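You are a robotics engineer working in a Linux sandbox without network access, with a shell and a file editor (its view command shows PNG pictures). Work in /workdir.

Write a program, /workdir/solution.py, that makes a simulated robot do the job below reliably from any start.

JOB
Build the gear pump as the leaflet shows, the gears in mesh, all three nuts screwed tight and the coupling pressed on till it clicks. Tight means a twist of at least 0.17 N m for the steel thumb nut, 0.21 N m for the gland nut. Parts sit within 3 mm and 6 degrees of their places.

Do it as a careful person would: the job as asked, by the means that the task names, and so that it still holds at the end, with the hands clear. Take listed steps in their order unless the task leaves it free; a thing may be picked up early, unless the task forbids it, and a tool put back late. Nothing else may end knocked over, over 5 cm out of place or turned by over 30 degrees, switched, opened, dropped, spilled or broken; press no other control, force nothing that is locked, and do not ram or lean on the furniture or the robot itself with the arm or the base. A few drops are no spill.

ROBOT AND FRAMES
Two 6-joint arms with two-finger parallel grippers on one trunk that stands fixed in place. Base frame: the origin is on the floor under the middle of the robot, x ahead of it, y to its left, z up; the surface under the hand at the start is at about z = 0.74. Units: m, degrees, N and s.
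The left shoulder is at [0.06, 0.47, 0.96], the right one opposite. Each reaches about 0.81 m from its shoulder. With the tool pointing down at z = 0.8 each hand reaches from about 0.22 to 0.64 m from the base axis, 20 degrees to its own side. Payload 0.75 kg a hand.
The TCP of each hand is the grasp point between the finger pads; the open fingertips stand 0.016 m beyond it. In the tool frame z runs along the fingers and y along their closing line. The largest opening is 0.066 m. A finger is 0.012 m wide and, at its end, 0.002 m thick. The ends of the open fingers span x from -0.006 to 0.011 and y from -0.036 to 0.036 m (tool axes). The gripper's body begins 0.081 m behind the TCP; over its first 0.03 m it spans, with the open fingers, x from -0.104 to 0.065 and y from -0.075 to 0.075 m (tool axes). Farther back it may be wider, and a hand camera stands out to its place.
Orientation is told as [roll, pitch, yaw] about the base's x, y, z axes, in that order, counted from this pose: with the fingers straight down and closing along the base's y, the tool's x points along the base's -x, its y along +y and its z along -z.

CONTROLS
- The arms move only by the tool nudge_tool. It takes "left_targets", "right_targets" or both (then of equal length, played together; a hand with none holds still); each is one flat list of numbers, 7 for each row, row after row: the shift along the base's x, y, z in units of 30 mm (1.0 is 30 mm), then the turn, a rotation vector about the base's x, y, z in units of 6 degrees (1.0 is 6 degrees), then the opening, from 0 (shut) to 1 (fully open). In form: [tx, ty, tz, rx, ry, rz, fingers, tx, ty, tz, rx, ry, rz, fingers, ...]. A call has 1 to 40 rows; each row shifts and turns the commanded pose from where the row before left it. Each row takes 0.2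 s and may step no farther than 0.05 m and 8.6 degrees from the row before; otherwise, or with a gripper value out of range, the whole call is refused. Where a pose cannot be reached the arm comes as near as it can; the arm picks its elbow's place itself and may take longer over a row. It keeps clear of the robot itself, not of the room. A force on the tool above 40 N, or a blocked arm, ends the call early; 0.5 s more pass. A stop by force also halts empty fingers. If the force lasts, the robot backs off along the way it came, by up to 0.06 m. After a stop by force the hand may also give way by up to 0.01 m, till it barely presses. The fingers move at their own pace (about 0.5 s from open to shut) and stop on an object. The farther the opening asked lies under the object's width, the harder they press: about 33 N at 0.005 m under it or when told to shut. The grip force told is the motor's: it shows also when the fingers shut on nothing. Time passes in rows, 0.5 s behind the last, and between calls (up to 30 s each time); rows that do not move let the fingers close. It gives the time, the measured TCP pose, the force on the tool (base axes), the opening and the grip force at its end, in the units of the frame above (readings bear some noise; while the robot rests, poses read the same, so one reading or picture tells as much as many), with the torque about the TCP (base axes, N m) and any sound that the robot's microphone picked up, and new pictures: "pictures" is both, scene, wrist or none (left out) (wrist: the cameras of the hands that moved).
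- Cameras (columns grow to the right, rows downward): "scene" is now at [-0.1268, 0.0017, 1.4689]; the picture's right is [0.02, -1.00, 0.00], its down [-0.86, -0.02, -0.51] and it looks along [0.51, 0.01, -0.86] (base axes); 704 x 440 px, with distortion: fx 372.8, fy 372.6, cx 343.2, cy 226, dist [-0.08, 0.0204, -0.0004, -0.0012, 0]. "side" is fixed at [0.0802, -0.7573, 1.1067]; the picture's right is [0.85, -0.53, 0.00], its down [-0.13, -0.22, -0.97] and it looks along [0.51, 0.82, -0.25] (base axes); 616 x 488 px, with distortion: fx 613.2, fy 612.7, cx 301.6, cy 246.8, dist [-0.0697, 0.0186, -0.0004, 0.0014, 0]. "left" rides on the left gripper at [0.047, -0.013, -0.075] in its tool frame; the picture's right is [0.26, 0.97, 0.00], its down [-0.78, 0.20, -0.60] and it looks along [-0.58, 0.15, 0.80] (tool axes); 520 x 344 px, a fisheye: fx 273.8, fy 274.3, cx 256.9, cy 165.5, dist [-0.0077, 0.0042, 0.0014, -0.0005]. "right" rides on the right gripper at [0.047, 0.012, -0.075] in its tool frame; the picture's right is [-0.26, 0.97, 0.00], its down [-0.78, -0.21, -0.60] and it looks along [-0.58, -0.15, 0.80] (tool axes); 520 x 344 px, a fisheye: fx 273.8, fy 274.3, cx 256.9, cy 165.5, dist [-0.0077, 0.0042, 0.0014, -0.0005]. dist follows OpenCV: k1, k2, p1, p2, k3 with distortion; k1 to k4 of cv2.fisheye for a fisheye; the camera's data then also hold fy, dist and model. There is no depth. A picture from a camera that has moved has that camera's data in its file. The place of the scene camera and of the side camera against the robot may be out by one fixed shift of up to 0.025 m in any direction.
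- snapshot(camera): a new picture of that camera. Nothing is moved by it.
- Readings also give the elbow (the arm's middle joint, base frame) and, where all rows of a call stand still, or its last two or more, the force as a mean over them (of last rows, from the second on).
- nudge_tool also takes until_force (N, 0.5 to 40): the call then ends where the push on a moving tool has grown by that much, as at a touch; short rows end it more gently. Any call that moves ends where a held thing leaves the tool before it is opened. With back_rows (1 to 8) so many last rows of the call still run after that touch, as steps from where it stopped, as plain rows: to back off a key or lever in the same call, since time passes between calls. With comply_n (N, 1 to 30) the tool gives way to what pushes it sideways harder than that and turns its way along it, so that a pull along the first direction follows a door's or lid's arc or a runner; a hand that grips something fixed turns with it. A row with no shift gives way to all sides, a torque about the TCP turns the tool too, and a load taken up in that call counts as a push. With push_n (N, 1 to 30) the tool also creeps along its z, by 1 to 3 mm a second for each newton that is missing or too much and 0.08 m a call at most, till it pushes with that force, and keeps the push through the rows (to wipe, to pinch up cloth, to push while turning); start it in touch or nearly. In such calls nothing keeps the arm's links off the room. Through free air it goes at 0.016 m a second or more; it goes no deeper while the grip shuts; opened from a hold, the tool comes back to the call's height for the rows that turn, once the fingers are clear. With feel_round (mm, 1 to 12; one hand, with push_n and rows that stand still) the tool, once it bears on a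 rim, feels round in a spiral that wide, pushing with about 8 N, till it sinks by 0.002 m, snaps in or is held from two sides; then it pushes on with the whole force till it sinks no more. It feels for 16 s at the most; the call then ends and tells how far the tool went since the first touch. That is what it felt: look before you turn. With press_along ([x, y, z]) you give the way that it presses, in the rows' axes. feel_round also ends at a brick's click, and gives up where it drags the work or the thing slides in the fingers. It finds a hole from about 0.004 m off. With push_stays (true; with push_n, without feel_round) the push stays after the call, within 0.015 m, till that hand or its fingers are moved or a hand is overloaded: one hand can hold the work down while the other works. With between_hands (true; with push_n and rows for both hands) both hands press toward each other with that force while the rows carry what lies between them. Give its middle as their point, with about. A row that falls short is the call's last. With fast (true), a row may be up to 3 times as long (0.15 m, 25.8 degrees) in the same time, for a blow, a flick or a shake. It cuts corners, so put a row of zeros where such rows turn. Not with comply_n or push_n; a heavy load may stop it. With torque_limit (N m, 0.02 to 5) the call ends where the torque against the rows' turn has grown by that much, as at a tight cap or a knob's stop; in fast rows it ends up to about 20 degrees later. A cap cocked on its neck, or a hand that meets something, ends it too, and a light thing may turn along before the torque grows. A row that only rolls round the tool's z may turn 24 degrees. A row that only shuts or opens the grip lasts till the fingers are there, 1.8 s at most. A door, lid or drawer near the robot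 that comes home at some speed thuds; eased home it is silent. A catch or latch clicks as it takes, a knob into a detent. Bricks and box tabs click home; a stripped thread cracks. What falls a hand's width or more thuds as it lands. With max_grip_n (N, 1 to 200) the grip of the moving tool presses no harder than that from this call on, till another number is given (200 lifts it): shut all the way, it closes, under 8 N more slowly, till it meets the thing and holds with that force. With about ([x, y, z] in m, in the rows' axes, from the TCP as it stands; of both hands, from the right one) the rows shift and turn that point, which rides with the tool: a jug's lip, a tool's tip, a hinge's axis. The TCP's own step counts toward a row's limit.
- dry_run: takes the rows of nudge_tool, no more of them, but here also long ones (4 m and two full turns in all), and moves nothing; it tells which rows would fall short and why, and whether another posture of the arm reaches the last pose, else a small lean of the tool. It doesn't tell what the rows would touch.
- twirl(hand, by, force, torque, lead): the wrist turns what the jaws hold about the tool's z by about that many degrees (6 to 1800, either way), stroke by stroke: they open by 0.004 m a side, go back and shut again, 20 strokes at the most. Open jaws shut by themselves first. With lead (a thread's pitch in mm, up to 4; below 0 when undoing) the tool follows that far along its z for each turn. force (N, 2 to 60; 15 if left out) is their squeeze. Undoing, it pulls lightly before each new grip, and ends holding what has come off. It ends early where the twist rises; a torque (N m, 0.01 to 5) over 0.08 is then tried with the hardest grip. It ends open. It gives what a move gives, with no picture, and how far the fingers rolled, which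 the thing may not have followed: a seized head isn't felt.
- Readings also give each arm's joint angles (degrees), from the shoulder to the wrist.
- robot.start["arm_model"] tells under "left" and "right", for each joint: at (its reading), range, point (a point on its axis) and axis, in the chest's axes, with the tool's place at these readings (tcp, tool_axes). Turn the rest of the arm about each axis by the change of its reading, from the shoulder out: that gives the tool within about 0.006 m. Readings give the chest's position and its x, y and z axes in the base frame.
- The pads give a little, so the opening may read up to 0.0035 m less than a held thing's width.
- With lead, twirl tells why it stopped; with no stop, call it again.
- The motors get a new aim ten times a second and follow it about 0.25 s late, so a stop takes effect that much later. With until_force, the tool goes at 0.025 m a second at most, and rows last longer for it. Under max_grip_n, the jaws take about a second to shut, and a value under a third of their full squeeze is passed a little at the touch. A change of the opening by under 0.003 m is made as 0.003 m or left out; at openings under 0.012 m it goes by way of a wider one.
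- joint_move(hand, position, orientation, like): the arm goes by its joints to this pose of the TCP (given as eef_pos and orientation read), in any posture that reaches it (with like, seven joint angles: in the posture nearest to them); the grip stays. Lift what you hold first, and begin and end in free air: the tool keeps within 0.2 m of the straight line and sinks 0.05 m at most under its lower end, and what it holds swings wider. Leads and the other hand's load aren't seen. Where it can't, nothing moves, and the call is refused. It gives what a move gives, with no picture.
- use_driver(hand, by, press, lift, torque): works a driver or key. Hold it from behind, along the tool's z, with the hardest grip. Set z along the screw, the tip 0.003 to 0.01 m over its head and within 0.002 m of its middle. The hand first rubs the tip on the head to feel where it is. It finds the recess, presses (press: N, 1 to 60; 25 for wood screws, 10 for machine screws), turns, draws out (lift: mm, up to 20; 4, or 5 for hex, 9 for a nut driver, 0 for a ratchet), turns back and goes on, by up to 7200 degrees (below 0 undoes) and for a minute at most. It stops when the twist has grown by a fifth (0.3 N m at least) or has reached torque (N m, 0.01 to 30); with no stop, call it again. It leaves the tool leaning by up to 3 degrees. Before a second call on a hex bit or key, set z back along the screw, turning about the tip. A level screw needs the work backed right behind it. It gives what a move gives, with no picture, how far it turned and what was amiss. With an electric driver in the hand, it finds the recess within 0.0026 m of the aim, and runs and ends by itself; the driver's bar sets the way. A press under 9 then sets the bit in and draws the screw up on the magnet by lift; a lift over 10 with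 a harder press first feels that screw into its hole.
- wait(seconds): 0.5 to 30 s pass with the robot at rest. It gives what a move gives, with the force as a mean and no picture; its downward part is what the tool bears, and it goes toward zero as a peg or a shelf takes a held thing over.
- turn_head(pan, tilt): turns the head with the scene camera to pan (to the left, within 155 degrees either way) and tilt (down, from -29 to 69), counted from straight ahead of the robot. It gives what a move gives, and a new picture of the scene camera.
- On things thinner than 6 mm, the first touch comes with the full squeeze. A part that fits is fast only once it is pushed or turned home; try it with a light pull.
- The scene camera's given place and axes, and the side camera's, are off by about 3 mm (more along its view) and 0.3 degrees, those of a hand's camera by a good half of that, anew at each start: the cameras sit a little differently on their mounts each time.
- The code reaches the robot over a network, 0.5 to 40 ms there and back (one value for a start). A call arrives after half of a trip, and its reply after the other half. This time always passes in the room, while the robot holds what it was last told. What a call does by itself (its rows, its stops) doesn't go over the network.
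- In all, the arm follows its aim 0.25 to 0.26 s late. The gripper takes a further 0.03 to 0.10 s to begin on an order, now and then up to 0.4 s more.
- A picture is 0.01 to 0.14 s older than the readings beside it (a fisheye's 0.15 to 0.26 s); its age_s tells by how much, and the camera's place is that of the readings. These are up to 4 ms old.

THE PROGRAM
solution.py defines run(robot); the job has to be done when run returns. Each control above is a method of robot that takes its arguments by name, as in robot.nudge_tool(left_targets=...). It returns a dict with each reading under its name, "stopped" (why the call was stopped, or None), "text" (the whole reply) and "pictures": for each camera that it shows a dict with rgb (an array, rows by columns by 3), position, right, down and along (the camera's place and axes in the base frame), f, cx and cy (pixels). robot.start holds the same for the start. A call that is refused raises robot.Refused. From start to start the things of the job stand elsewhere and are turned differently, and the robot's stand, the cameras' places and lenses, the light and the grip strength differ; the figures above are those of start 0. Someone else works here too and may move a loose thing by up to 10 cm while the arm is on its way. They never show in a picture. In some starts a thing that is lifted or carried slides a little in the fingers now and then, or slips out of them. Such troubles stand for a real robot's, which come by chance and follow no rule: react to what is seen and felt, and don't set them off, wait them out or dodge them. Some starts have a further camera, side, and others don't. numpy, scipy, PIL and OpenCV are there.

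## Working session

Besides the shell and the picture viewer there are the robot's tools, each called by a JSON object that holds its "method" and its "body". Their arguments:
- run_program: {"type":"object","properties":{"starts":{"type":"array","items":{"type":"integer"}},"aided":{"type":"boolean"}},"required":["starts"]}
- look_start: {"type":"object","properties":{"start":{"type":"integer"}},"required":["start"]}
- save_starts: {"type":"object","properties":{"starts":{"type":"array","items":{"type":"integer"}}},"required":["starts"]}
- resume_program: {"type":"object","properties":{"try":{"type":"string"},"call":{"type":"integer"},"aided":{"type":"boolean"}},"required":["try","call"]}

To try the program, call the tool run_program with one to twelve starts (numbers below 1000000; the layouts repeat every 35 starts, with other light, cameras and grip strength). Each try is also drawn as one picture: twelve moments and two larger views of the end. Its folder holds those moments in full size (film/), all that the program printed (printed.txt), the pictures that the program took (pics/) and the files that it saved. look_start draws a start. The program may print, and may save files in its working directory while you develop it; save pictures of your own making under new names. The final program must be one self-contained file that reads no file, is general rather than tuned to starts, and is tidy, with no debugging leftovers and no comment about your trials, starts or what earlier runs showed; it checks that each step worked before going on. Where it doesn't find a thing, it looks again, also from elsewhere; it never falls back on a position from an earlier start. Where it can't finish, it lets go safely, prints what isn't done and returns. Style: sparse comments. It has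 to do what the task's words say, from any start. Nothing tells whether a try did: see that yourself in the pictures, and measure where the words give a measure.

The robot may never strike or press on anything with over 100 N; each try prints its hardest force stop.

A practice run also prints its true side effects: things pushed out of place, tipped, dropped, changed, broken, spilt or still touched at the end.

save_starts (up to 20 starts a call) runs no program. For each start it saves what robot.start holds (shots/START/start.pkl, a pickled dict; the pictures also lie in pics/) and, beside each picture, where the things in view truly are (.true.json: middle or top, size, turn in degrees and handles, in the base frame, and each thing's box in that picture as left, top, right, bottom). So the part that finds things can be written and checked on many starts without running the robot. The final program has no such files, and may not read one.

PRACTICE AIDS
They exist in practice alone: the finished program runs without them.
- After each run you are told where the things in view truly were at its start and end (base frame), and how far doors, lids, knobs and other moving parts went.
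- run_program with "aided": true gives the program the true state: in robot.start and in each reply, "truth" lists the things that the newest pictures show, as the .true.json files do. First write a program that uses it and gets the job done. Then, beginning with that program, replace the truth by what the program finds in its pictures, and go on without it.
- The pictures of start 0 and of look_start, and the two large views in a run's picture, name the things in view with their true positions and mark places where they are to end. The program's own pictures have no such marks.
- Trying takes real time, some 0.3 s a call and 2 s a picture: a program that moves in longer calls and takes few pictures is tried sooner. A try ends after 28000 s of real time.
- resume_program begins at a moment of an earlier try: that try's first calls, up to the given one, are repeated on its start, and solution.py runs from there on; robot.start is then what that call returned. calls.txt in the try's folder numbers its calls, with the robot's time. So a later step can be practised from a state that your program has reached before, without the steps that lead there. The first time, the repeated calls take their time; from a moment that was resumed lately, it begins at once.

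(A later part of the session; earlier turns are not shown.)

View /workdir/pics/m.png

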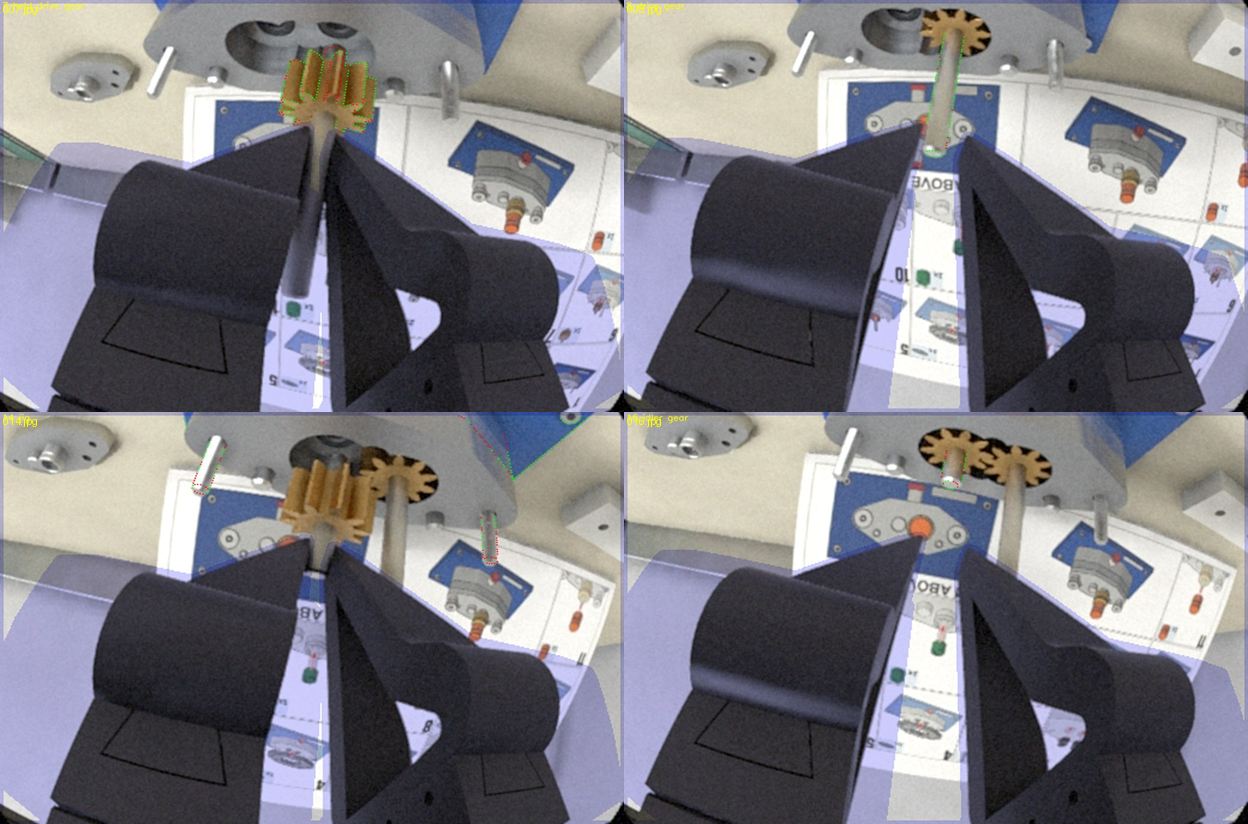

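```bash
cd /workdir; ls; wc -l src/*.py tools/*.py lib1.py lib2.py exp*.py
```

```text
__pycache__
blob.py
exp1.py
exp10.py
exp11.py
exp12.py
exp13.py
exp14.py
exp15.py
exp16.py
exp17.py
exp18.py
exp19.py
exp2.py
exp20.py
exp3.py
exp4.py
exp5.py
exp6.py
exp7.py
exp8.py
exp9.py
lib1.py
lib2.py
mk.sh
pics
runs
shots
solution.py
src
start0
tools
    84 src/a_geom.py
   251 src/b_vision.py
   104 src/c_models.py
   110 src/d_chain.py
   161 src/e_arm.py
    60 src/f_plan.py
   128 src/g_work.py
    38 tools/ba.py
     2 tools/blob.py
    29 tools/cal.py
    38 tools/cam.py
    55 tools/dev.py
   103 tools/devhead.py
    26 tools/err0.py
    34 tools/err1.py
    24 tools/explib.py
    72 tools/fing.py
    12 tools/fr0.py
    14 tools/fr1.py
    41 tools/fr2.py
    14 tools/fr3.py
    16 tools/fr4.py
    49 tools/fr5.py
    18 tools/fr6.py
    18 tools/fused.py
    39 tools/jig0.py
    16 tools/jig1.py
    19 tools/jig2.py
    31 tools/kin.py
    42 tools/mock.py
    16 tools/mont.py
    20 tools/mount.py
    15 tools/parts0.py
    74 tools/parts1.py
    28 tools/pl0.py
    14 tools/pl1.py
    17 tools/plot.py
    15 tools/stiff.py
    23 lib1.py
    96 lib2.py
    35 exp1.py
    12 exp10.py
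    22 exp11.py
    14 exp12.py
    21 exp13.py
    40 exp14.py
    24 exp15.py
    12 exp16.py
    16 exp17.py
    21 exp18.py
    28 exp19.py
    20 exp2.py
    32 exp20.py
    27 exp3.py
    29 exp4.py
    64 exp5.py
    31 exp6.py
    20 exp7.py
    24 exp8.py
    26 exp9.py
  2484 total
```

```bash
cd /workdir; cat src/a_geom.py src/b_vision.py src/c_models.py
```

```text
"""Builds the gear pump with two soft arms, steering each hand by its own camera."""
import cv2
import numpy as np
from scipy import ndimage
from scipy.spatial import ConvexHull
from scipy.spatial.transform import Rotation

MM = 1e-3
DEG = np.pi / 180
DOWN = np.diag([-1.0, 1.0, -1.0])
UP = np.array([0.0, 0.0, 1.0])


# ---------------------------------------------------------------- geometry

def rot(vector):
    return cv2.Rodrigues(np.asarray(vector, float))[0]


def rotvec(matrix):
    return Rotation.from_matrix(matrix).as_rotvec()


def frame(p=(0, 0, 0), R=np.eye(3)):
    T = np.eye(4)
    T[:3, :3], T[:3, 3] = R, p
    return T


def inv(T):
    return frame(-T[:3, :3].T @ T[:3, 3], T[:3, :3].T)


def apply(T, points):
    return np.asarray(points) @ T[:3, :3].T + T[:3, 3]


def step(v):
    return frame(v[:3], rot(v[3:]))


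def unstep(T):
    return np.r_[T[:3, 3], rotvec(T[:3, :3])]


def adjoint(T):
    """Carries a small step in frame T over to T's parent frame."""
    R = T[:3, :3]
    return np.block([[R, np.cross(T[:3, 3], R.T).T], [np.zeros((3, 3)), R]])


def upright(p, yaw=0.0):
    return frame(p, rot(UP * yaw))


def shifted(T, d):
    return frame(T[:3, 3] + d, T[:3, :3])


def yaw_of(T):
    return np.arctan2(T[1, 0] - T[0, 1], T[0, 0] + T[1, 1])


def tilt_of(T):
    return np.arccos(np.clip(T[2, 2], -1, 1))


def wrap(angle, period=2 * np.pi):
    return (angle + period / 2) % period - period / 2


def unit(v):
    return v / (np.linalg.norm(v, axis=-1, keepdims=True) + 1e-12)


def spread(*sigma):
    """Covariance of a pose from its sigmas: three in mm, three in degrees."""
    return np.diag((np.array(sigma, float) * np.repeat([MM, DEG], 3)) ** 2)


def leaning(p, heading, lean):
    """Tool pose with level jaws, its fingers leaning from straight down toward heading."""
    return frame(p, rot(UP * heading) @ rot([0, -lean, 0]) @ DOWN)


# ---------------------------------------------------------------- pictures

class View:
    """One picture with its lens model."""

    def __init__(self, picture):
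        self.rgb = np.asarray(picture["rgb"], np.float32)
        self.focal = np.array([picture["f"], picture.get("fy", picture["f"])])
        self.centre = np.array([picture["cx"], picture["cy"]])
        self.dist = np.r_[np.asarray(picture.get("dist", []), float), np.zeros(5)]
        self.fisheye = picture.get("model") == "fisheye"
        u, _, v = np.linalg.svd(np.array([picture[k] for k in ("right", "down", "along")], float).T)
        self.pose = frame(picture["position"], u @ v)
        self.free = np.zeros(self.rgb.shape[:2], np.uint8)
        self.free[3:-3, 3:-3] = 1
        soft = np.sqrt(cv2.GaussianBlur(self.rgb, (0, 0), 0.7) + 8)
        soft *= 10 / np.percentile(soft, 75, axis=(0, 1))
        self.dx = cv2.Scharr(soft.astype(np.float32), -1, 1, 0) / 32
        self.dy = cv2.Scharr(soft.astype(np.float32), -1, 0, 1) / 32
        self.noise = float(np.median(np.abs(self.dx))) * 1.5 + 0.005

    def project(self, X):
        d = self.dist
        if self.fisheye:
            r = np.hypot(X[..., 0], X[..., 1]) + 1e-12
            a = np.arctan2(r, X[..., 2])
            xy = X[..., :2] * (a * np.polyval([*d[3::-1], 1], a * a) / r)[..., None]
        else:
            xy = X[..., :2] / np.maximum(X[..., 2:], 1e-3)
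            xy = xy + self._radial(xy)
        return xy * self.focal + self.centre

    def _radial(self, xy):
        d, x, y = self.dist, xy[..., 0], xy[..., 1]
        r2 = np.minimum(x * x + y * y, 3.0)
        k = r2 * (d[0] + r2 * (d[1] + r2 * d[4]))
        return np.stack([x * k + 2 * d[2] * x * y + d[3] * (r2 + 2 * x * x),
                         y * k + 2 * d[3] * x * y + d[2] * (r2 + 2 * y * y)], -1)

    def rays(self, uv):
        bent = (np.asarray(uv, float) - self.centre) / self.focal
        if self.fisheye:
            r = np.linalg.norm(bent, axis=-1, keepdims=True) + 1e-12
            a = r
            for _ in range(5):
                a = r / np.polyval([*self.dist[3::-1], 1], a * a)
            return np.concatenate([bent / r * np.sin(a), np.cos(a)], -1)
        xy = bent
        for _ in range(10):
            xy = bent - self._radial(xy)
        return unit(np.concatenate([xy, np.ones_like(xy[..., :1])], -1))

    def pixels(self, points):
        return self.project(apply(inv(self.pose), points))

    def on_level(self, uv, z):
        ray = self.rays(uv) @ self.pose[:3, :3].T
        return self.pose[:3, 3] + ray * (z - self.pose[2, 3]) / np.minimum(ray[..., 2:], -1e-3)

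    def sample(self, image, uv, mode=cv2.INTER_LINEAR):
        uv = np.asarray(uv, np.float32)
        flat = uv.reshape(-1, uv.shape[-2], 2) if uv.ndim > 2 else uv[None]
        out = cv2.remap(image, flat[..., 0], flat[..., 1], mode)
        return out.reshape(uv.shape[:-1] + image.shape[2:])

    def is_free(self, uv):
        return self.sample(self.free, uv, cv2.INTER_NEAREST) > 0

    def cover(self, X, margin=3):
        """Marks the picture of the convex hull of X (camera axes) as hidden."""
        i, j = np.triu_indices(len(X), 1)
        t = np.linspace(0, 1, 7)[:, None, None]
        X = (X[i] * t + X[j] * (1 - t)).reshape(-1, 3)
        hull = cv2.convexHull(np.round(self.project(X[X[:, 2] > 0])).astype(np.int32))
        cv2.fillConvexPoly(self.free, hull, 0)
        cv2.polylines(self.free, [hull], True, 0, 2 * margin)

    def contrast(self, uv, normal, sign):
        """Edge strength across normal; sign says whether the far side is brighter (0: either)."""
        g = (self.sample(self.dx, uv, cv2.INTER_CUBIC) * normal[..., :1]
             + self.sample(self.dy, uv, cv2.INTER_CUBIC) * normal[..., 1:])
        return np.where(g.sum(-1) * sign < 0, 0, np.linalg.norm(g, axis=-1)) * self.is_free(uv)


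# ---------------------------------------------------------------- shapes and their fit

def circle(x, y, r, n=40):
    a = np.arange(n) * 2 * np.pi / n
    return np.stack([x + r * np.cos(a), y + r * np.sin(a)], 1)


class Shape:
    """Edges and convex blocks of a thing, given in mm; outlines run anticlockwise."""

    def __init__(self):
        self.edges = np.zeros((0, 8))
        self.blocks = []
        self.cloud = np.zeros((0, 3))

    def line(self, points, sign=0, weight=1.0, closed=True, gap=1.0):
        points = np.asarray(points, float)
        if closed:
            points = np.vstack([points, points[:1]])
        along = np.r_[0, np.cumsum(np.linalg.norm(np.diff(points, axis=0), axis=1))]
        n = max(3, int(along[-1] / gap))
        s = (np.arange(n) + 0.5) * along[-1] / n
        k = np.searchsorted(along, s) - 1
        tangent = unit(points[k + 1] - points[k])
        at = points[k] + tangent * (s - along[k])[:, None]
        self.edges = np.vstack([self.edges, np.c_[at * MM, tangent, np.full(n, sign), np.full(n, weight)]])
        return self

    def rim(self, outline, z, sign=0, weight=1.0):
        return self.line(np.c_[outline, np.full(len(outline), z)], sign, weight)

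    def block(self, outline, z0, z1, top=1.0, foot=1.0, side=1.0):
        for z, weight in ((z1, top), (z0, foot)):
            if weight:
                self.rim(outline, z, weight=weight)
        outline = outline * MM
        run = np.roll(outline, -1, 0) - outline
        normal = unit(np.c_[run[:, 1], -run[:, 0]])
        planes = np.vstack([np.c_[normal, np.zeros(len(run)), (normal * outline).sum(1)],
                            [0, 0, 1, z1 * MM], [0, 0, -1, -z0 * MM]])
        self.blocks.append((outline, planes, z0 * MM, z1 * MM, side))
        grid = np.mgrid[tuple(slice(a, b, 4 * MM) for a, b in zip(outline.min(0), outline.max(0)))].reshape(2, -1).T
        top = grid[(grid @ normal.T < planes[:-2, 3]).all(1)]
        wall = np.vstack([p + np.outer(np.arange(0, 1, min(1, 3 * MM / np.linalg.norm(d))), d) for p, d in zip(outline, run)])
        wall = wall[::max(1, int(2 * MM * len(wall) / np.linalg.norm(run, axis=1).sum()))]
        self.cloud = np.vstack([self.cloud, np.c_[top, np.full(len(top), z1 * MM)]]
                               + [np.c_[wall, np.full(len(wall), z * MM)] for z in np.arange(z1, z0, -4.0)])
        return self

    def outline_from(self, eye):
        """All edges, with the blocks' upright silhouettes as they are seen from eye."""
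        rows = [self.edges]
        for outline, planes, z0, z1, side in self.blocks:
            facing = planes[:-2, :3] @ eye > planes[:-2, 3]
            for k in np.nonzero(facing != np.roll(facing, 1))[0] if side else ():
                z = np.arange(z0 + MM, z1 - 0.9 * MM, MM)
                rows.append(np.array([[*outline[k], h, 0, 0, 1, 0, side] for h in z]).reshape(-1, 8))
        return np.vstack(rows)

    def hides(self, eye, points):
        hidden = np.zeros(len(points), bool)
        for _, planes, *_ in self.blocks:
            start = planes[:, :3] @ eye - planes[:, 3] + 0.15 * MM
            rate = (points - eye) @ planes[:, :3].T
            t = -start / np.where(np.abs(rate) < 1e-12, 1e-12, rate)
            enter = np.where(rate < 0, t, 0).max(1)
            hidden |= enter < np.minimum(np.where(rate >= 0, t, 1).min(1), 1)
        return hidden


class Outline:
    """The visible edge points of some placed shapes, in the frame that is being fitted."""

    def __init__(self, view, T, things, screens=(), spacing=2.5):
        eye = inv(T)[:3, 3]
        rows = []
        for shape, place in things:
            e = shape.outline_from(apply(inv(place), eye))
            rows.append(np.c_[apply(place, e[:, :3]), e[:, 3:6] @ place[:3, :3].T, e[:, 6:]])
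        e = np.vstack(rows)
        X = apply(T, e[:, :3])
        uv = view.project(X)
        run = view.project(apply(T, e[:, :3] + e[:, 3:6] * MM)) - uv
        length = np.linalg.norm(run, axis=1)
        keep = view.is_free(uv) & (X[:, 2] > 0.01)
        keep &= np.diff(np.floor(np.cumsum(np.minimum(length / spacing, 1))), prepend=0) > 0
        for shape, place in [*things, *screens]:
            k = np.nonzero(keep)[0]
            keep[k] = ~shape.hides(apply(inv(place), eye), apply(inv(place), e[k, :3]))
        self.points, self.sign, self.weight = e[keep, :3], e[keep, 6], e[keep, 7]
        self.uv, self.tangent = uv[keep], unit(run[keep])
        self.normal = np.c_[-self.tangent[:, 1], self.tangent[:, 0]]

    def __len__(self):
        return len(self.points)

    def slopes(self, view, T):
        """Picture motion of each point for a small step of the frame."""
        moved = [view.project(apply(T @ step(d), self.points)) for d in np.eye(6) * 1e-5]
        return (np.stack(moved, -1) - self.uv[..., None]) / 1e-5

    def match(self, view, reach):
        """Offset along the normal to the likeliest edge within reach pixels, and its quality."""
        s = np.arange(-reach - 1, reach + 1.01, 0.5)
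        uv = self.uv[:, None] + s[:, None] * self.normal[:, None]
        g = np.mean([view.contrast(uv + t * self.tangent[:, None], self.normal[:, None], self.sign[:, None])
                     for t in (-1.0, 0.0, 1.0)], 0)
        a, b, c = g[:, :-2], g[:, 1:-1], g[:, 2:]
        quality = b * b / (b * b + (5 * view.noise) ** 2) * ((b > a) & (b >= c) & (np.minimum(a, c) > 0))
        k = (quality * b ** 0.3 * np.exp(-(s[1:-1] / reach) ** 2)).argmax(1)
        i = np.arange(len(k))
        a, b, c = a[i, k], b[i, k], c[i, k]
        return s[1:-1][k] + 0.25 * (a - c) / np.minimum(a - 2 * b + c, -1e-9), quality[i, k]

    def shifts(self, view, reach, count):
        """The picture shifts at which the outline lies best on edges."""
        s = np.arange(-reach, reach + 0.1, 1.0)
        grid = np.stack(np.meshgrid(s, s), -1).reshape(-1, 2)
        k = np.unique(np.linspace(0, len(self) - 1, 250).astype(int))
        g = view.contrast(self.uv[k, None] + grid, self.normal[k, None], self.sign[k, None])
        score = (self.weight[k] @ (g / (g + 8 * view.noise))).reshape(len(s), len(s))
        score = cv2.GaussianBlur(score, (0, 0), 0.8)
        peaks = np.nonzero((score == ndimage.maximum_filter(score, 5)).ravel())[0]
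        return grid[peaks[np.argsort(-score.ravel()[peaks])[:count]]]


class Fit:
    """A fitted pose; info is what the picture tells of it, support the share of edges found."""

    def __init__(self, pose, info=np.zeros((6, 6)), support=0.0, count=0.0, strain=0.0):
        self.pose, self.info, self.support, self.count, self.strain = pose, info, support, count, strain


def fit(view, guess, cov, things, screens=(), search=0, tries=3, reach=4.0):
    """Fits the pose (world axes) of placed shapes; cov is the doubt about guess in its own axes."""
    T0 = inv(view.pose) @ guess
    prior = np.linalg.inv(cov + np.eye(6) * 1e-12)

    def outline(T):
        back = inv(view.pose @ T)
        return Outline(view, T, things, [(shape, back @ place) for shape, place in screens])

    def settle(T):
        for r in (reach, reach, (reach + 2) / 2, 2.0, 1.5, 1.5):
            o = outline(T)
            if len(o) < 8:
                return Fit(guess)
            offset, quality = o.match(view, r)
            J = np.einsum("ni,nij->nj", o.normal, o.slopes(view, T))
            off, d = unstep(inv(T0) @ T), np.zeros(6)
            for width in (r, r / 2, r / 3, r / 3):
                w = o.weight * quality / (1 + ((offset - J @ d) / width) ** 2) ** 2
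                info = (J.T * w) @ J / 0.8 ** 2
                d = np.linalg.solve(info + prior, (J.T * w) @ offset / 0.8 ** 2 - prior @ off)
            T = T @ step(d)
        found = (o.weight * quality) @ (np.abs(offset - J @ d) < 0.8)
        return Fit(view.pose @ T, info, found / o.weight.sum(), found, (off + d) @ prior @ (off + d))

    starts = [T0]
    o = outline(T0)
    if search and len(o) >= 8:
        J = o.slopes(view, T0).reshape(-1, 6)
        gain = np.linalg.solve(J.T @ J * 10 / len(o) + prior, J.T * 10 / len(o))
        starts += [T0 @ step(gain @ np.tile(s, len(o))) for s in o.shifts(view, search, tries)]
    return max((settle(T) for T in starts), key=lambda f: f.count * f.support - 0.5 * f.strain)



# ---------------------------------------------------------------- the things, in mm

def rectangle(x0, x1, y0, y1):
    return np.array([[x0, y0], [x1, y0], [x1, y1], [x0, y1]], float)


def lozenge(extra=0.0):
    half, flat, end, radius = 28 + extra, 26.95, 54.0, 13 + extra
    d = np.array([half, flat - end])
    a = np.arctan2(d[1], d[0]) + np.arccos(radius / np.linalg.norm(d))
    t = np.linspace(a, np.pi - a, 14)
    side = np.vstack([[half, flat], np.c_[radius * np.cos(t), end + radius * np.sin(t)], [-half, flat]])
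    return np.vstack([side, -side])


BORE, DOWEL, STUD = (0.0, 12.5), (14.0, 36.0), (0.0, 54.0)
BODY_TOP, STUD_TOP, CASE_TOP, COVER_TOP = 42.0, 80.0, 58.0, 68.0
HERE = np.eye(4)


def jig_shape():
    s = Shape().block(rectangle(-51.64, 51.64, -91.59, 91.59), 1.2, 10.9, top=0.6)
    s.rim(rectangle(-48.71, -37.99, 16.28, 67.36), 10.9, -1, 0.5)
    s.block(lozenge(0.14), 10.9, BODY_TOP, foot=0, side=0.3).block(rectangle(-52, 52, -8, 8), 17, 33, 0, 0, 0)
    for b in (-1, 1):
        for a in (-1, 1):
            s.rim(circle(a * 40, b * 80, 5.11), 15.3, -1, 0.5)
        s.rim(circle(0, b * BORE[1], 7.86), BODY_TOP, 1, 1.5)
        s.rim(circle(DOWEL[0], b * DOWEL[1], 3.56), BODY_TOP, 1, 1.5)
        s.block(circle(0, b * STUD[1], 3, 24), BODY_TOP, STUD_TOP - 1.4, top=0.3, foot=0, side=0.3)
    return s


def plate_shape(height):
    s = Shape().block(lozenge(), 0, height, foot=0.5, side=0.3)
    for b in (-1, 1):
        s.rim(circle(0, b * STUD[1], 3.25), height, 1, 2).rim(circle(DOWEL[0], b * DOWEL[1], 4.0), height, 1, 2)
    return s


def case_shape():
    s, a = plate_shape(16), np.linspace(-0.45, np.pi + 0.45, 30)
    for b in (-1, 1):
        s.line(np.c_[b * 15.35 * np.cos(a), b * (BORE[1] + 15.35 * np.sin(a)), np.full(30, 16)], 0, 0.7, False)
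    return s


def cover_shape():
    s = plate_shape(9.8).block(circle(0, -BORE[1], 7.5), 9.8, 18.9, foot=0.2, side=0.2)
    return s.block(circle(0, BORE[1], 11.0), 9.8, 23.2, foot=0.2, side=0.2).rim(circle(0, BORE[1], 7.85), 23.2, 1, 0.7)


def gear_shape(length):
    s = Shape().block(circle(0, 0, 9.4, 10), 11, 26, 0, 0, 0)
    for k in range(10):
        tooth = np.array([[9.4, -1.8], [12, -1.7], [14.9, -0.3], [14.9, 0.3], [12, 1.7], [9.4, 1.8]])
        tooth = tooth @ rot(UP * k * np.pi / 5)[:2, :2].T
        s.block(tooth, 11, 26, 0, 0, 0.7)
        for z in (11, 26):
            s.line(np.c_[tooth, np.full(6, z)], 0, 0.7, False)
    s.block(circle(0, 0, 4, 24), 1, 11, 0, 0.5, 0.5)
    return s.block(circle(0, 0, 4, 24), 26, length - 1, 0, 0, 0.5).rim(circle(0, 0, 2.85), length, 0, 0.5)


JIG, CASE, COVER, DRIVE, IDLER = jig_shape(), case_shape(), cover_shape(), gear_shape(82), gear_shape(43.5)
RACK = Shape().block(rectangle(-20.2, 20.2, -105.5, 105.5), 0, 15.2, foot=0.3, side=0.3)
BUSH = Shape().block(circle(0, 0, 7.74), 1.1, 13.6).rim(circle(0, 0, 3.95), 13.5, 1, 0.3)
SEAL = Shape().block(circle(0, 0, 7.26), 0.5, 14).rim(circle(0, 0, 4.1), 14, 1, 0.7)
PIN = Shape().block(circle(0, 0, 3.9, 24), 1, 36, 0, 0.5, 1).rim(circle(0, 0, 2.6), 37, 0, 0.5)
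NUT = Shape().block(circle(0, 0, 11), 10, 19.6, 0, 0.4, 0.3).block(circle(0, 0, 7.5), 0, 10, 0, 0.4, 0.3)
NUT.rim(circle(0, 0, 10.45), 20).rim(circle(0, 0, 3.1), 19.7, 1, 1.5)
GLAND = Shape().block(circle(0, 0, 14.9), 0, 19.5, top=0).rim(circle(0, 0, 14.54), 20).rim(circle(0, 0, 4.5), 19.6, 1)
COUPLING = Shape().block(circle(0, 0, 12.2), 0, 24)
COUPLING.rim(circle(0, 0, 12.2), 14.47, -1, 0.5).rim(circle(0, 0, 12.2), 12.25, 1, 0.5)

FINGER_EDGES = [[(8.72, 2.28, 15.92), (16.08, 17.07, -20), 0.12, 0.9], [(-0.94, 0, 15.78), (8.57, 0.09, 15.83), 0.2, 0.8],
                [(-13.59, 3.4, -20), (-0.93, 0, 15.78), 0.0, 0.9]]
FINGER_HULLS = [np.array([[8.7, 0, 16], [8.7, 2.3, 16], [-0.9, 0, 16], [-0.9, 2.3, 16],
                          [22, 29, -48], [22, 5, -48], [-28, 7, -60], [-28, 30, -60]]),
                np.array([[x, y, z] for y in (5, 33)
                          for x, z in ((20, -43), (27, -45), (31, -52), (29, -60), (25, -72), (-24, -72), (-28, -55))])]


def finger_shape(width):
    s = Shape()
    for side in (-1, 1):
        for a, b, t0, t1 in FINGER_EDGES:
            ends = np.array([np.add(a, t * np.subtract(b, a)) for t in (t0, t1)])
            s.line(((ends + [0, width / MM / 2, 0]) * [1, side, 1])[::side], -1, closed=False, gap=0.5)
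    return s


def finger_hulls(width):
    return [(hull * MM + [0, width / 2, 0]) * [1, side, 1] for hull in FINGER_HULLS for side in (-1, 1)]


def box(xs, ys, zs):
    return np.array([[x, y, z] for x in xs for y in ys for z in zs]) * MM


HAND_HULLS = [box((-104, 65), (-75, 75), (-81, -150)), box((35, 60), (-25, 25), (-65, -90))]
TIP = np.array([8.7, 0.0, 16.0]) * MM
```

```bash
cd /workdir; cat src/d_chain.py src/e_arm.py
```

```text
# ---------------------------------------------------------------- kinematics

class Chain:
    """An arm's six joints, with the errors between its read and its true pose as a Kalman state."""

    JOINTS = [0, 1, 3, 4, 5, 6]
    ERRORS = np.r_[np.array([1.0, 1.2, 1.2, 3, 3, 3.5]) * DEG, 0.4 * DEG, 0.4 * DEG,
                   [12 * MM] * 3, 0.4 * DEG, 0.4 * DEG, 1.0 * DEG, [0.7 * MM] * 3, [0.15 * DEG] * 3]

    def __init__(self, start, side):
        model = start["arm_model"][side]
        chest = frame(start["chest position"], np.array(start["chest axes"]).T)
        self.zero = np.array(model["at"])[self.JOINTS] * DEG
        self.limits = np.array(model["range"])[self.JOINTS] * DEG
        self.points = apply(chest, np.array(model["point"])[self.JOINTS])
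        self.axes = unit(np.array(model["axis"])[self.JOINTS] @ chest[:3, :3].T)
        u, _, v = np.linalg.svd(np.array(model["tool_axes"]).T)
        self.tool = chest @ frame(model["tcp"], u @ v)
        self.shoulder = self.points[1]
        self.error = np.zeros(len(self.ERRORS))
        self.cov = np.diag(self.ERRORS ** 2)

    def links(self, q):
        """The tool's pose as the motors read it, and each joint's axis and place."""
        R, p, axes, points = np.eye(3), np.zeros(3), np.zeros((6, 3)), np.zeros((6, 3))
        for j, angle in enumerate(q - self.zero):
            axes[j], points[j] = R @ self.axes[j], R @ self.points[j] + p
            R = R @ rot(self.axes[j] * angle)
            p = points[j] - R @ self.points[j]
        return frame(p, R) @ self.tool, axes, points

    def read(self, q):
        return self.links(q)[0]

    def forward(self, q):
        """The read pose and its Jacobian."""
        T, axes, points = self.links(q)
        return T, np.vstack([np.cross(axes, T[:3, 3] - points).T, axes.T])

    def load(self, q):
        """The arm's weight about each joint, as a lever in metres."""
        T, axes, points = self.links(q)
        masses = [(0.75, points[2], 2), (1.1, apply(T, [0, 0, -0.2]), 3), (1.0, apply(T, [0, 0, -0.12]), 5)]
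        return sum(m * np.cross(axes, at - points)[:, 2] * (np.arange(6) < n) for m, at, n in masses)

    def lever(self, q, point):
        T, axes, points = self.links(q)
        return np.cross(axes, apply(T, point) - points)[:, 2]

    def true(self, q, error=None):
        e = self.error if error is None else error
        lever = self.forward(q)[1][2, 1:3] / 0.5
        T = self.read(q + e[:6] + np.r_[0, e[6:8] * lever, 0, 0, 0])
        return frame(self.shoulder) @ step(e[8:14]) @ frame(-self.shoulder) @ T @ step(e[14:])

    def solve(self, goal, q, pose=None, damping=1e-7):
        """Joint angles near q that give the goal, or None."""
        q = np.array(q, float)
        for _ in range(40):
            T, J = self.forward(q)
            T = pose(q) if pose else T
            miss = np.r_[goal[:3, 3] - T[:3, 3], rotvec(goal[:3, :3] @ T[:3, :3].T)]
            if np.abs(miss).max() < (2e-5 if pose else 1e-7):
                return q
            d = np.linalg.solve(J.T @ J + damping * np.eye(6), J.T @ miss)
            q += d * min(1, 0.4 / np.abs(d).max())
        return q if np.abs(miss).max() < 1e-3 else None

    def angles(self, reply, side):
        """Joint angles that agree best with both rounded readings, of the joints and of the tool."""
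        q = np.array(reply[side + "_joint angles"])[self.JOINTS] * DEG
        R = Rotation.from_euler("xyz", reply[side + "_orientation"], degrees=True).as_matrix() @ DOWN
        T, J = self.forward(q)
        weight = np.repeat([0.04 * DEG / (0.05 * MM), 1], 3)
        miss = np.r_[reply[side + "_eef_pos"] - T[:3, 3], rotvec(R @ T[:3, :3].T)] * weight
        return q + np.linalg.lstsq(np.vstack([J * weight[:, None], np.eye(6)]), np.r_[miss, np.zeros(6)], rcond=None)[0]

    def stretch(self, pose):
        """Distance from the shoulder to the wrist."""
        return np.linalg.norm(apply(pose, [0, 0, -0.2]) - self.shoulder)

    def posture(self, goal):
        """The joint angles for a true pose, with the wrist bent the usual way, or None."""
        toward = apply(goal, [0, 0, -0.2]) - self.shoulder
        seed = np.r_[np.arctan2(toward[1], toward[0]) * self.axes[0, 2], 0.6, 1.3, 0.1, 0.6, 0.0]
        q = self.solve(goal, seed, self.true)
        if q is not None and wrap(q[4]) < 0:
            q = self.solve(goal, np.r_[q[:3], q[3] + np.pi, -q[4], q[5] + np.pi], self.true)
        return None if q is None else wrap(q)

    def doubt(self, q, place):
        """How a place seen from the hand moves with each error, and its covariance."""
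        back, seen = inv(place), inv(self.true(q)) @ place
        H = np.transpose([unstep(back @ self.true(q, self.error + d) @ seen) for d in np.eye(len(self.error)) * 1e-5]) / 1e-5
        return H, H @ self.cov @ H.T

    def learn(self, q, place, found):
        """Corrects the errors by a fit of something whose place is known."""
        self.cov[14:, 14:] += spread(0.1, 0.1, 0.1, 0.03, 0.03, 0.03)
        seen, before = inv(self.true(q)) @ found.pose, self.error
        for _ in range(2):
            H, cov = self.doubt(q, place)
            miss = unstep(inv(place) @ self.true(q) @ seen) - H @ (self.error - before)
            cov += spread(0.15, 0.15, 0.15, 0.1, 0.1, 0.05)
            gain = self.cov @ H.T @ np.linalg.solve(np.eye(6) + found.info @ cov, found.info)
            self.error = before - gain @ miss
        self.cov = self.cov - gain @ H @ self.cov
        self.cov = (self.cov + self.cov.T) / 2


# ---------------------------------------------------------------- the arms

class Trouble(Exception):
    """A step didn't work."""


class Arm:
    """Moves one soft arm to true poses: each joint is led by as much as weight and friction hold it back."""

    OPEN = 0.066
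    DROOP = np.array([0, 1.0, 0.73, 7.4, 3.7, 0]) * DEG
    PLAY = np.array([0.11, 0.21, 0.3, 0.1, 0.15, 0.1]) * DEG
    PLAY_BY_LOAD = np.array([0, 0.51, 0, 0, 0, 0]) * DEG
    GIVE = np.array([0, 0.28, 0.17, 0.3, 0.4, 5.0]) * DEG
    weight, centre = 0.0, np.zeros(3)

    def __init__(self, robot, side):
        self.robot, self.side = robot, side
        self.chain = Chain(robot.start, side)
        self.trim = np.zeros(12)
        self.trim_cov = np.diag(np.array([0.02, 0.08, 0.08, 0.06, 0.06, 0.03, 0.03, 0.1, 0.08, 0.05, 0.05, 0.05]) * DEG) ** 2
        self.opening = self.OPEN
        self.note(robot.start)
        self.aim, self.lost = self.q + self.band(self.q)[0], True
        picture = robot.start["pictures"][side]
        self.lens = inv(self.chain.read(self.q)) @ View(picture).pose
        self.lens_doubt = spread(1.2, 1.2, 2, 0.12, 0.12, 0.12)
        self.find_lens(picture)

    def note(self, reply):
        self.reply = reply
        self.q = self.chain.angles(reply, self.side)
        self.pose = self.chain.true(self.q)
        self.width = reply[self.side + "_grip_width"]
        self.squeeze = reply[self.side + "_grasp_force"]
        self.force = np.array(reply.get(self.side + "_mean force", reply[self.side + "_wrist_force"]))

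    def find_lens(self, picture):
        """Finds how the camera sits on the hand from the edges of the fingers."""
        view, A = View(picture), adjoint(self.lens)
        view.pose = self.lens
        found = fit(view, HERE, A @ self.lens_doubt @ A.T, [(finger_shape(self.width), HERE)], search=12, reach=5)
        if found.support > 0.7:
            self.lens = inv(found.pose) @ self.lens
            self.lens_doubt = np.linalg.inv(np.linalg.inv(self.lens_doubt) + A.T @ found.info @ A)

    def look(self):
        self.drive([], still=1, pictures="wrist")
        view = View(self.reply["pictures"][self.side])
        view.pose = self.pose @ self.lens
        for hull in finger_hulls(self.width):
            view.cover(apply(inv(self.lens), hull))
        return view

    def band(self, q):
        """Middle and half width of the range of leads within which each joint stays put."""
        load = self.chain.load(q)
        cargo = self.GIVE * self.weight * self.chain.lever(q, self.centre) if self.weight else 0
        return (self.DROOP * load + cargo + self.trim[:6],
                self.PLAY + self.PLAY_BY_LOAD * np.abs(load + cargo / DEG * 0.6) + self.trim[6:])

    def carry(self, weight, centre=np.zeros(3)):
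        """Tells of a load in the hand; what is learnt under it is forgotten with it."""
        if self.weight:
            self.trim, self.trim_cov = self.bare
        self.bare = self.trim.copy(), self.trim_cov.copy()
        self.weight, self.centre = weight, centre

    def learn_band(self, ways):
        k = np.nonzero(ways)[0]
        middle, half = self.band(self.q)
        back = np.linalg.pinv(self.chain.forward(self.q)[1])[k]
        noise = back @ spread(0.6, 0.6, 0.6, 0.23, 0.23, 0.23) @ back.T + np.eye(len(k)) * (0.06 * DEG) ** 2
        H = np.c_[np.eye(6), np.diag(ways)][k]
        self.trim_cov[:6, :6] += np.eye(6) * (0.015 * DEG) ** 2
        self.trim_cov += np.diag(np.array([0, 2, 1, 1, 1, 2, 0, 0, 0, 0, 0, 0]) * 0.01 * DEG * self.weight) ** 2
        miss, cov = (self.aim - self.q - middle - half * ways)[k], H @ self.trim_cov @ H.T + noise
        if len(k) and miss @ np.linalg.solve(cov, miss) < 25:
            gain = self.trim_cov @ H.T @ np.linalg.inv(cov)
            self.trim += gain @ miss
            self.trim_cov -= gain @ H @ self.trim_cov

    def drive(self, aims, still=0, **options):
        """Sends commanded joint angles as rows; says why the call was stopped, if it was."""
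        rows, last = [], self.chain.read(self.aim)
        for aim in aims:
            T = self.chain.read(aim)
            row = np.r_[(T[:3, 3] - last[:3, 3]) / 0.03, rotvec(T[:3, :3] @ last[:3, :3].T) / (6 * DEG)]
            n = int(max(np.linalg.norm(row[:3]) / 1.6, np.linalg.norm(row[3:]) / 1.4)) + 1
            rows += [row / n] * n
            last, self.aim = T, aim
        rows += [np.zeros(6)] * still
        for k in range(0, len(rows), 40):
            flat = [round(float(v), 5) for row in rows[k:k + 40] for v in (*row, self.opening / self.OPEN)]
            self.note(self.robot.nudge_tool(**{self.side + "_targets": flat}, **options))
            if self.reply["stopped"] or "is now the" in self.reply["text"]:
                self.aim, self.lost = self.q.copy(), True
                return self.reply["stopped"] or "out of reach"
        return None

    def track(self, path, free=True, **options):
        """Follows a path of joint angles, taking up each joint's friction ahead of its motion."""
        at, aims, least = self.q, [], 0.06 * DEG
        ways = np.zeros(6)
        for k, q in enumerate(path):
            ahead = path[min(k + 2, len(path) - 1)] - at
            ways = np.where(np.abs(ahead) > least, np.sign(ahead), ways)
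            middle, half = self.band(q)
            if k == 0 and np.abs(self.q + middle + half * ways - self.aim).max() > 0.5 * DEG:
                aims.append(self.q + middle + 0.8 * half * ways)
            aims.append(q + middle + half * ways)
            at = q
        before = self.q
        stopped = self.drive(aims, **options)
        if free and not stopped:
            self.learn_band(ways * (ways * (self.q - before) > 0.1 * DEG))
        return stopped

    def follow(self, poses, **options):
        path = [self.q]
        for pose in poses:
            path.append(self.chain.solve(pose, path[-1], self.chain.true))
            if path[-1] is None:
                raise Trouble(f"the {self.side} arm can't reach a pose")
        return self.track(path[1:], **options)

    def line(self, goal, pace=0.015, **options):
        """A straight way, pace metres a row."""
        start = self.pose
        shift, turn = goal[:3, 3] - start[:3, 3], rotvec(goal[:3, :3] @ start[:3, :3].T)
        n = int(max(np.linalg.norm(shift) / pace, np.linalg.norm(turn) / (7 * DEG))) + 1
        return self.follow([frame(start[:3, 3] + shift * t, rot(turn * t) @ start[:3, :3])
                            for t in np.arange(1, n + 1) / n], **options)

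    def slide(self, shift, pace=0.002, **options):
        """Shifts the commanded pose as it is."""
        n, start = int(np.linalg.norm(shift) / pace) + 1, self.chain.read(self.aim)
        aims = [self.aim]
        for k in range(n):
            aims.append(self.chain.solve(shifted(start, np.multiply(shift, (k + 1) / n)), aims[-1]))
            if aims[-1] is None:
                raise Trouble(f"the {self.side} arm can't reach a pose")
        return self.drive(aims[1:], **options)

    def jump(self, q):
        """Goes by the joints; this also makes the commanded pose known again."""
        middle, half = self.band(q)
        self.aim = q + middle + half * np.sign(q - self.q) * (np.abs(q - self.q) > 0.1 * DEG)
        T = self.chain.read(self.aim)
        self.note(self.robot.joint_move(
            hand=self.side, position=T[:3, 3].tolist(), like=np.insert(self.aim / DEG, 2, 0).tolist(),
            orientation=Rotation.from_matrix(T[:3, :3] @ DOWN).as_euler("xyz", degrees=True).tolist()))
        self.lost = bool(self.reply["stopped"])
        if self.lost:
            self.aim = self.q.copy()

    def grip(self, width, **options):
        self.opening = float(np.clip(width, 0, self.OPEN))
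        self.drive([], still=1, **options)
```

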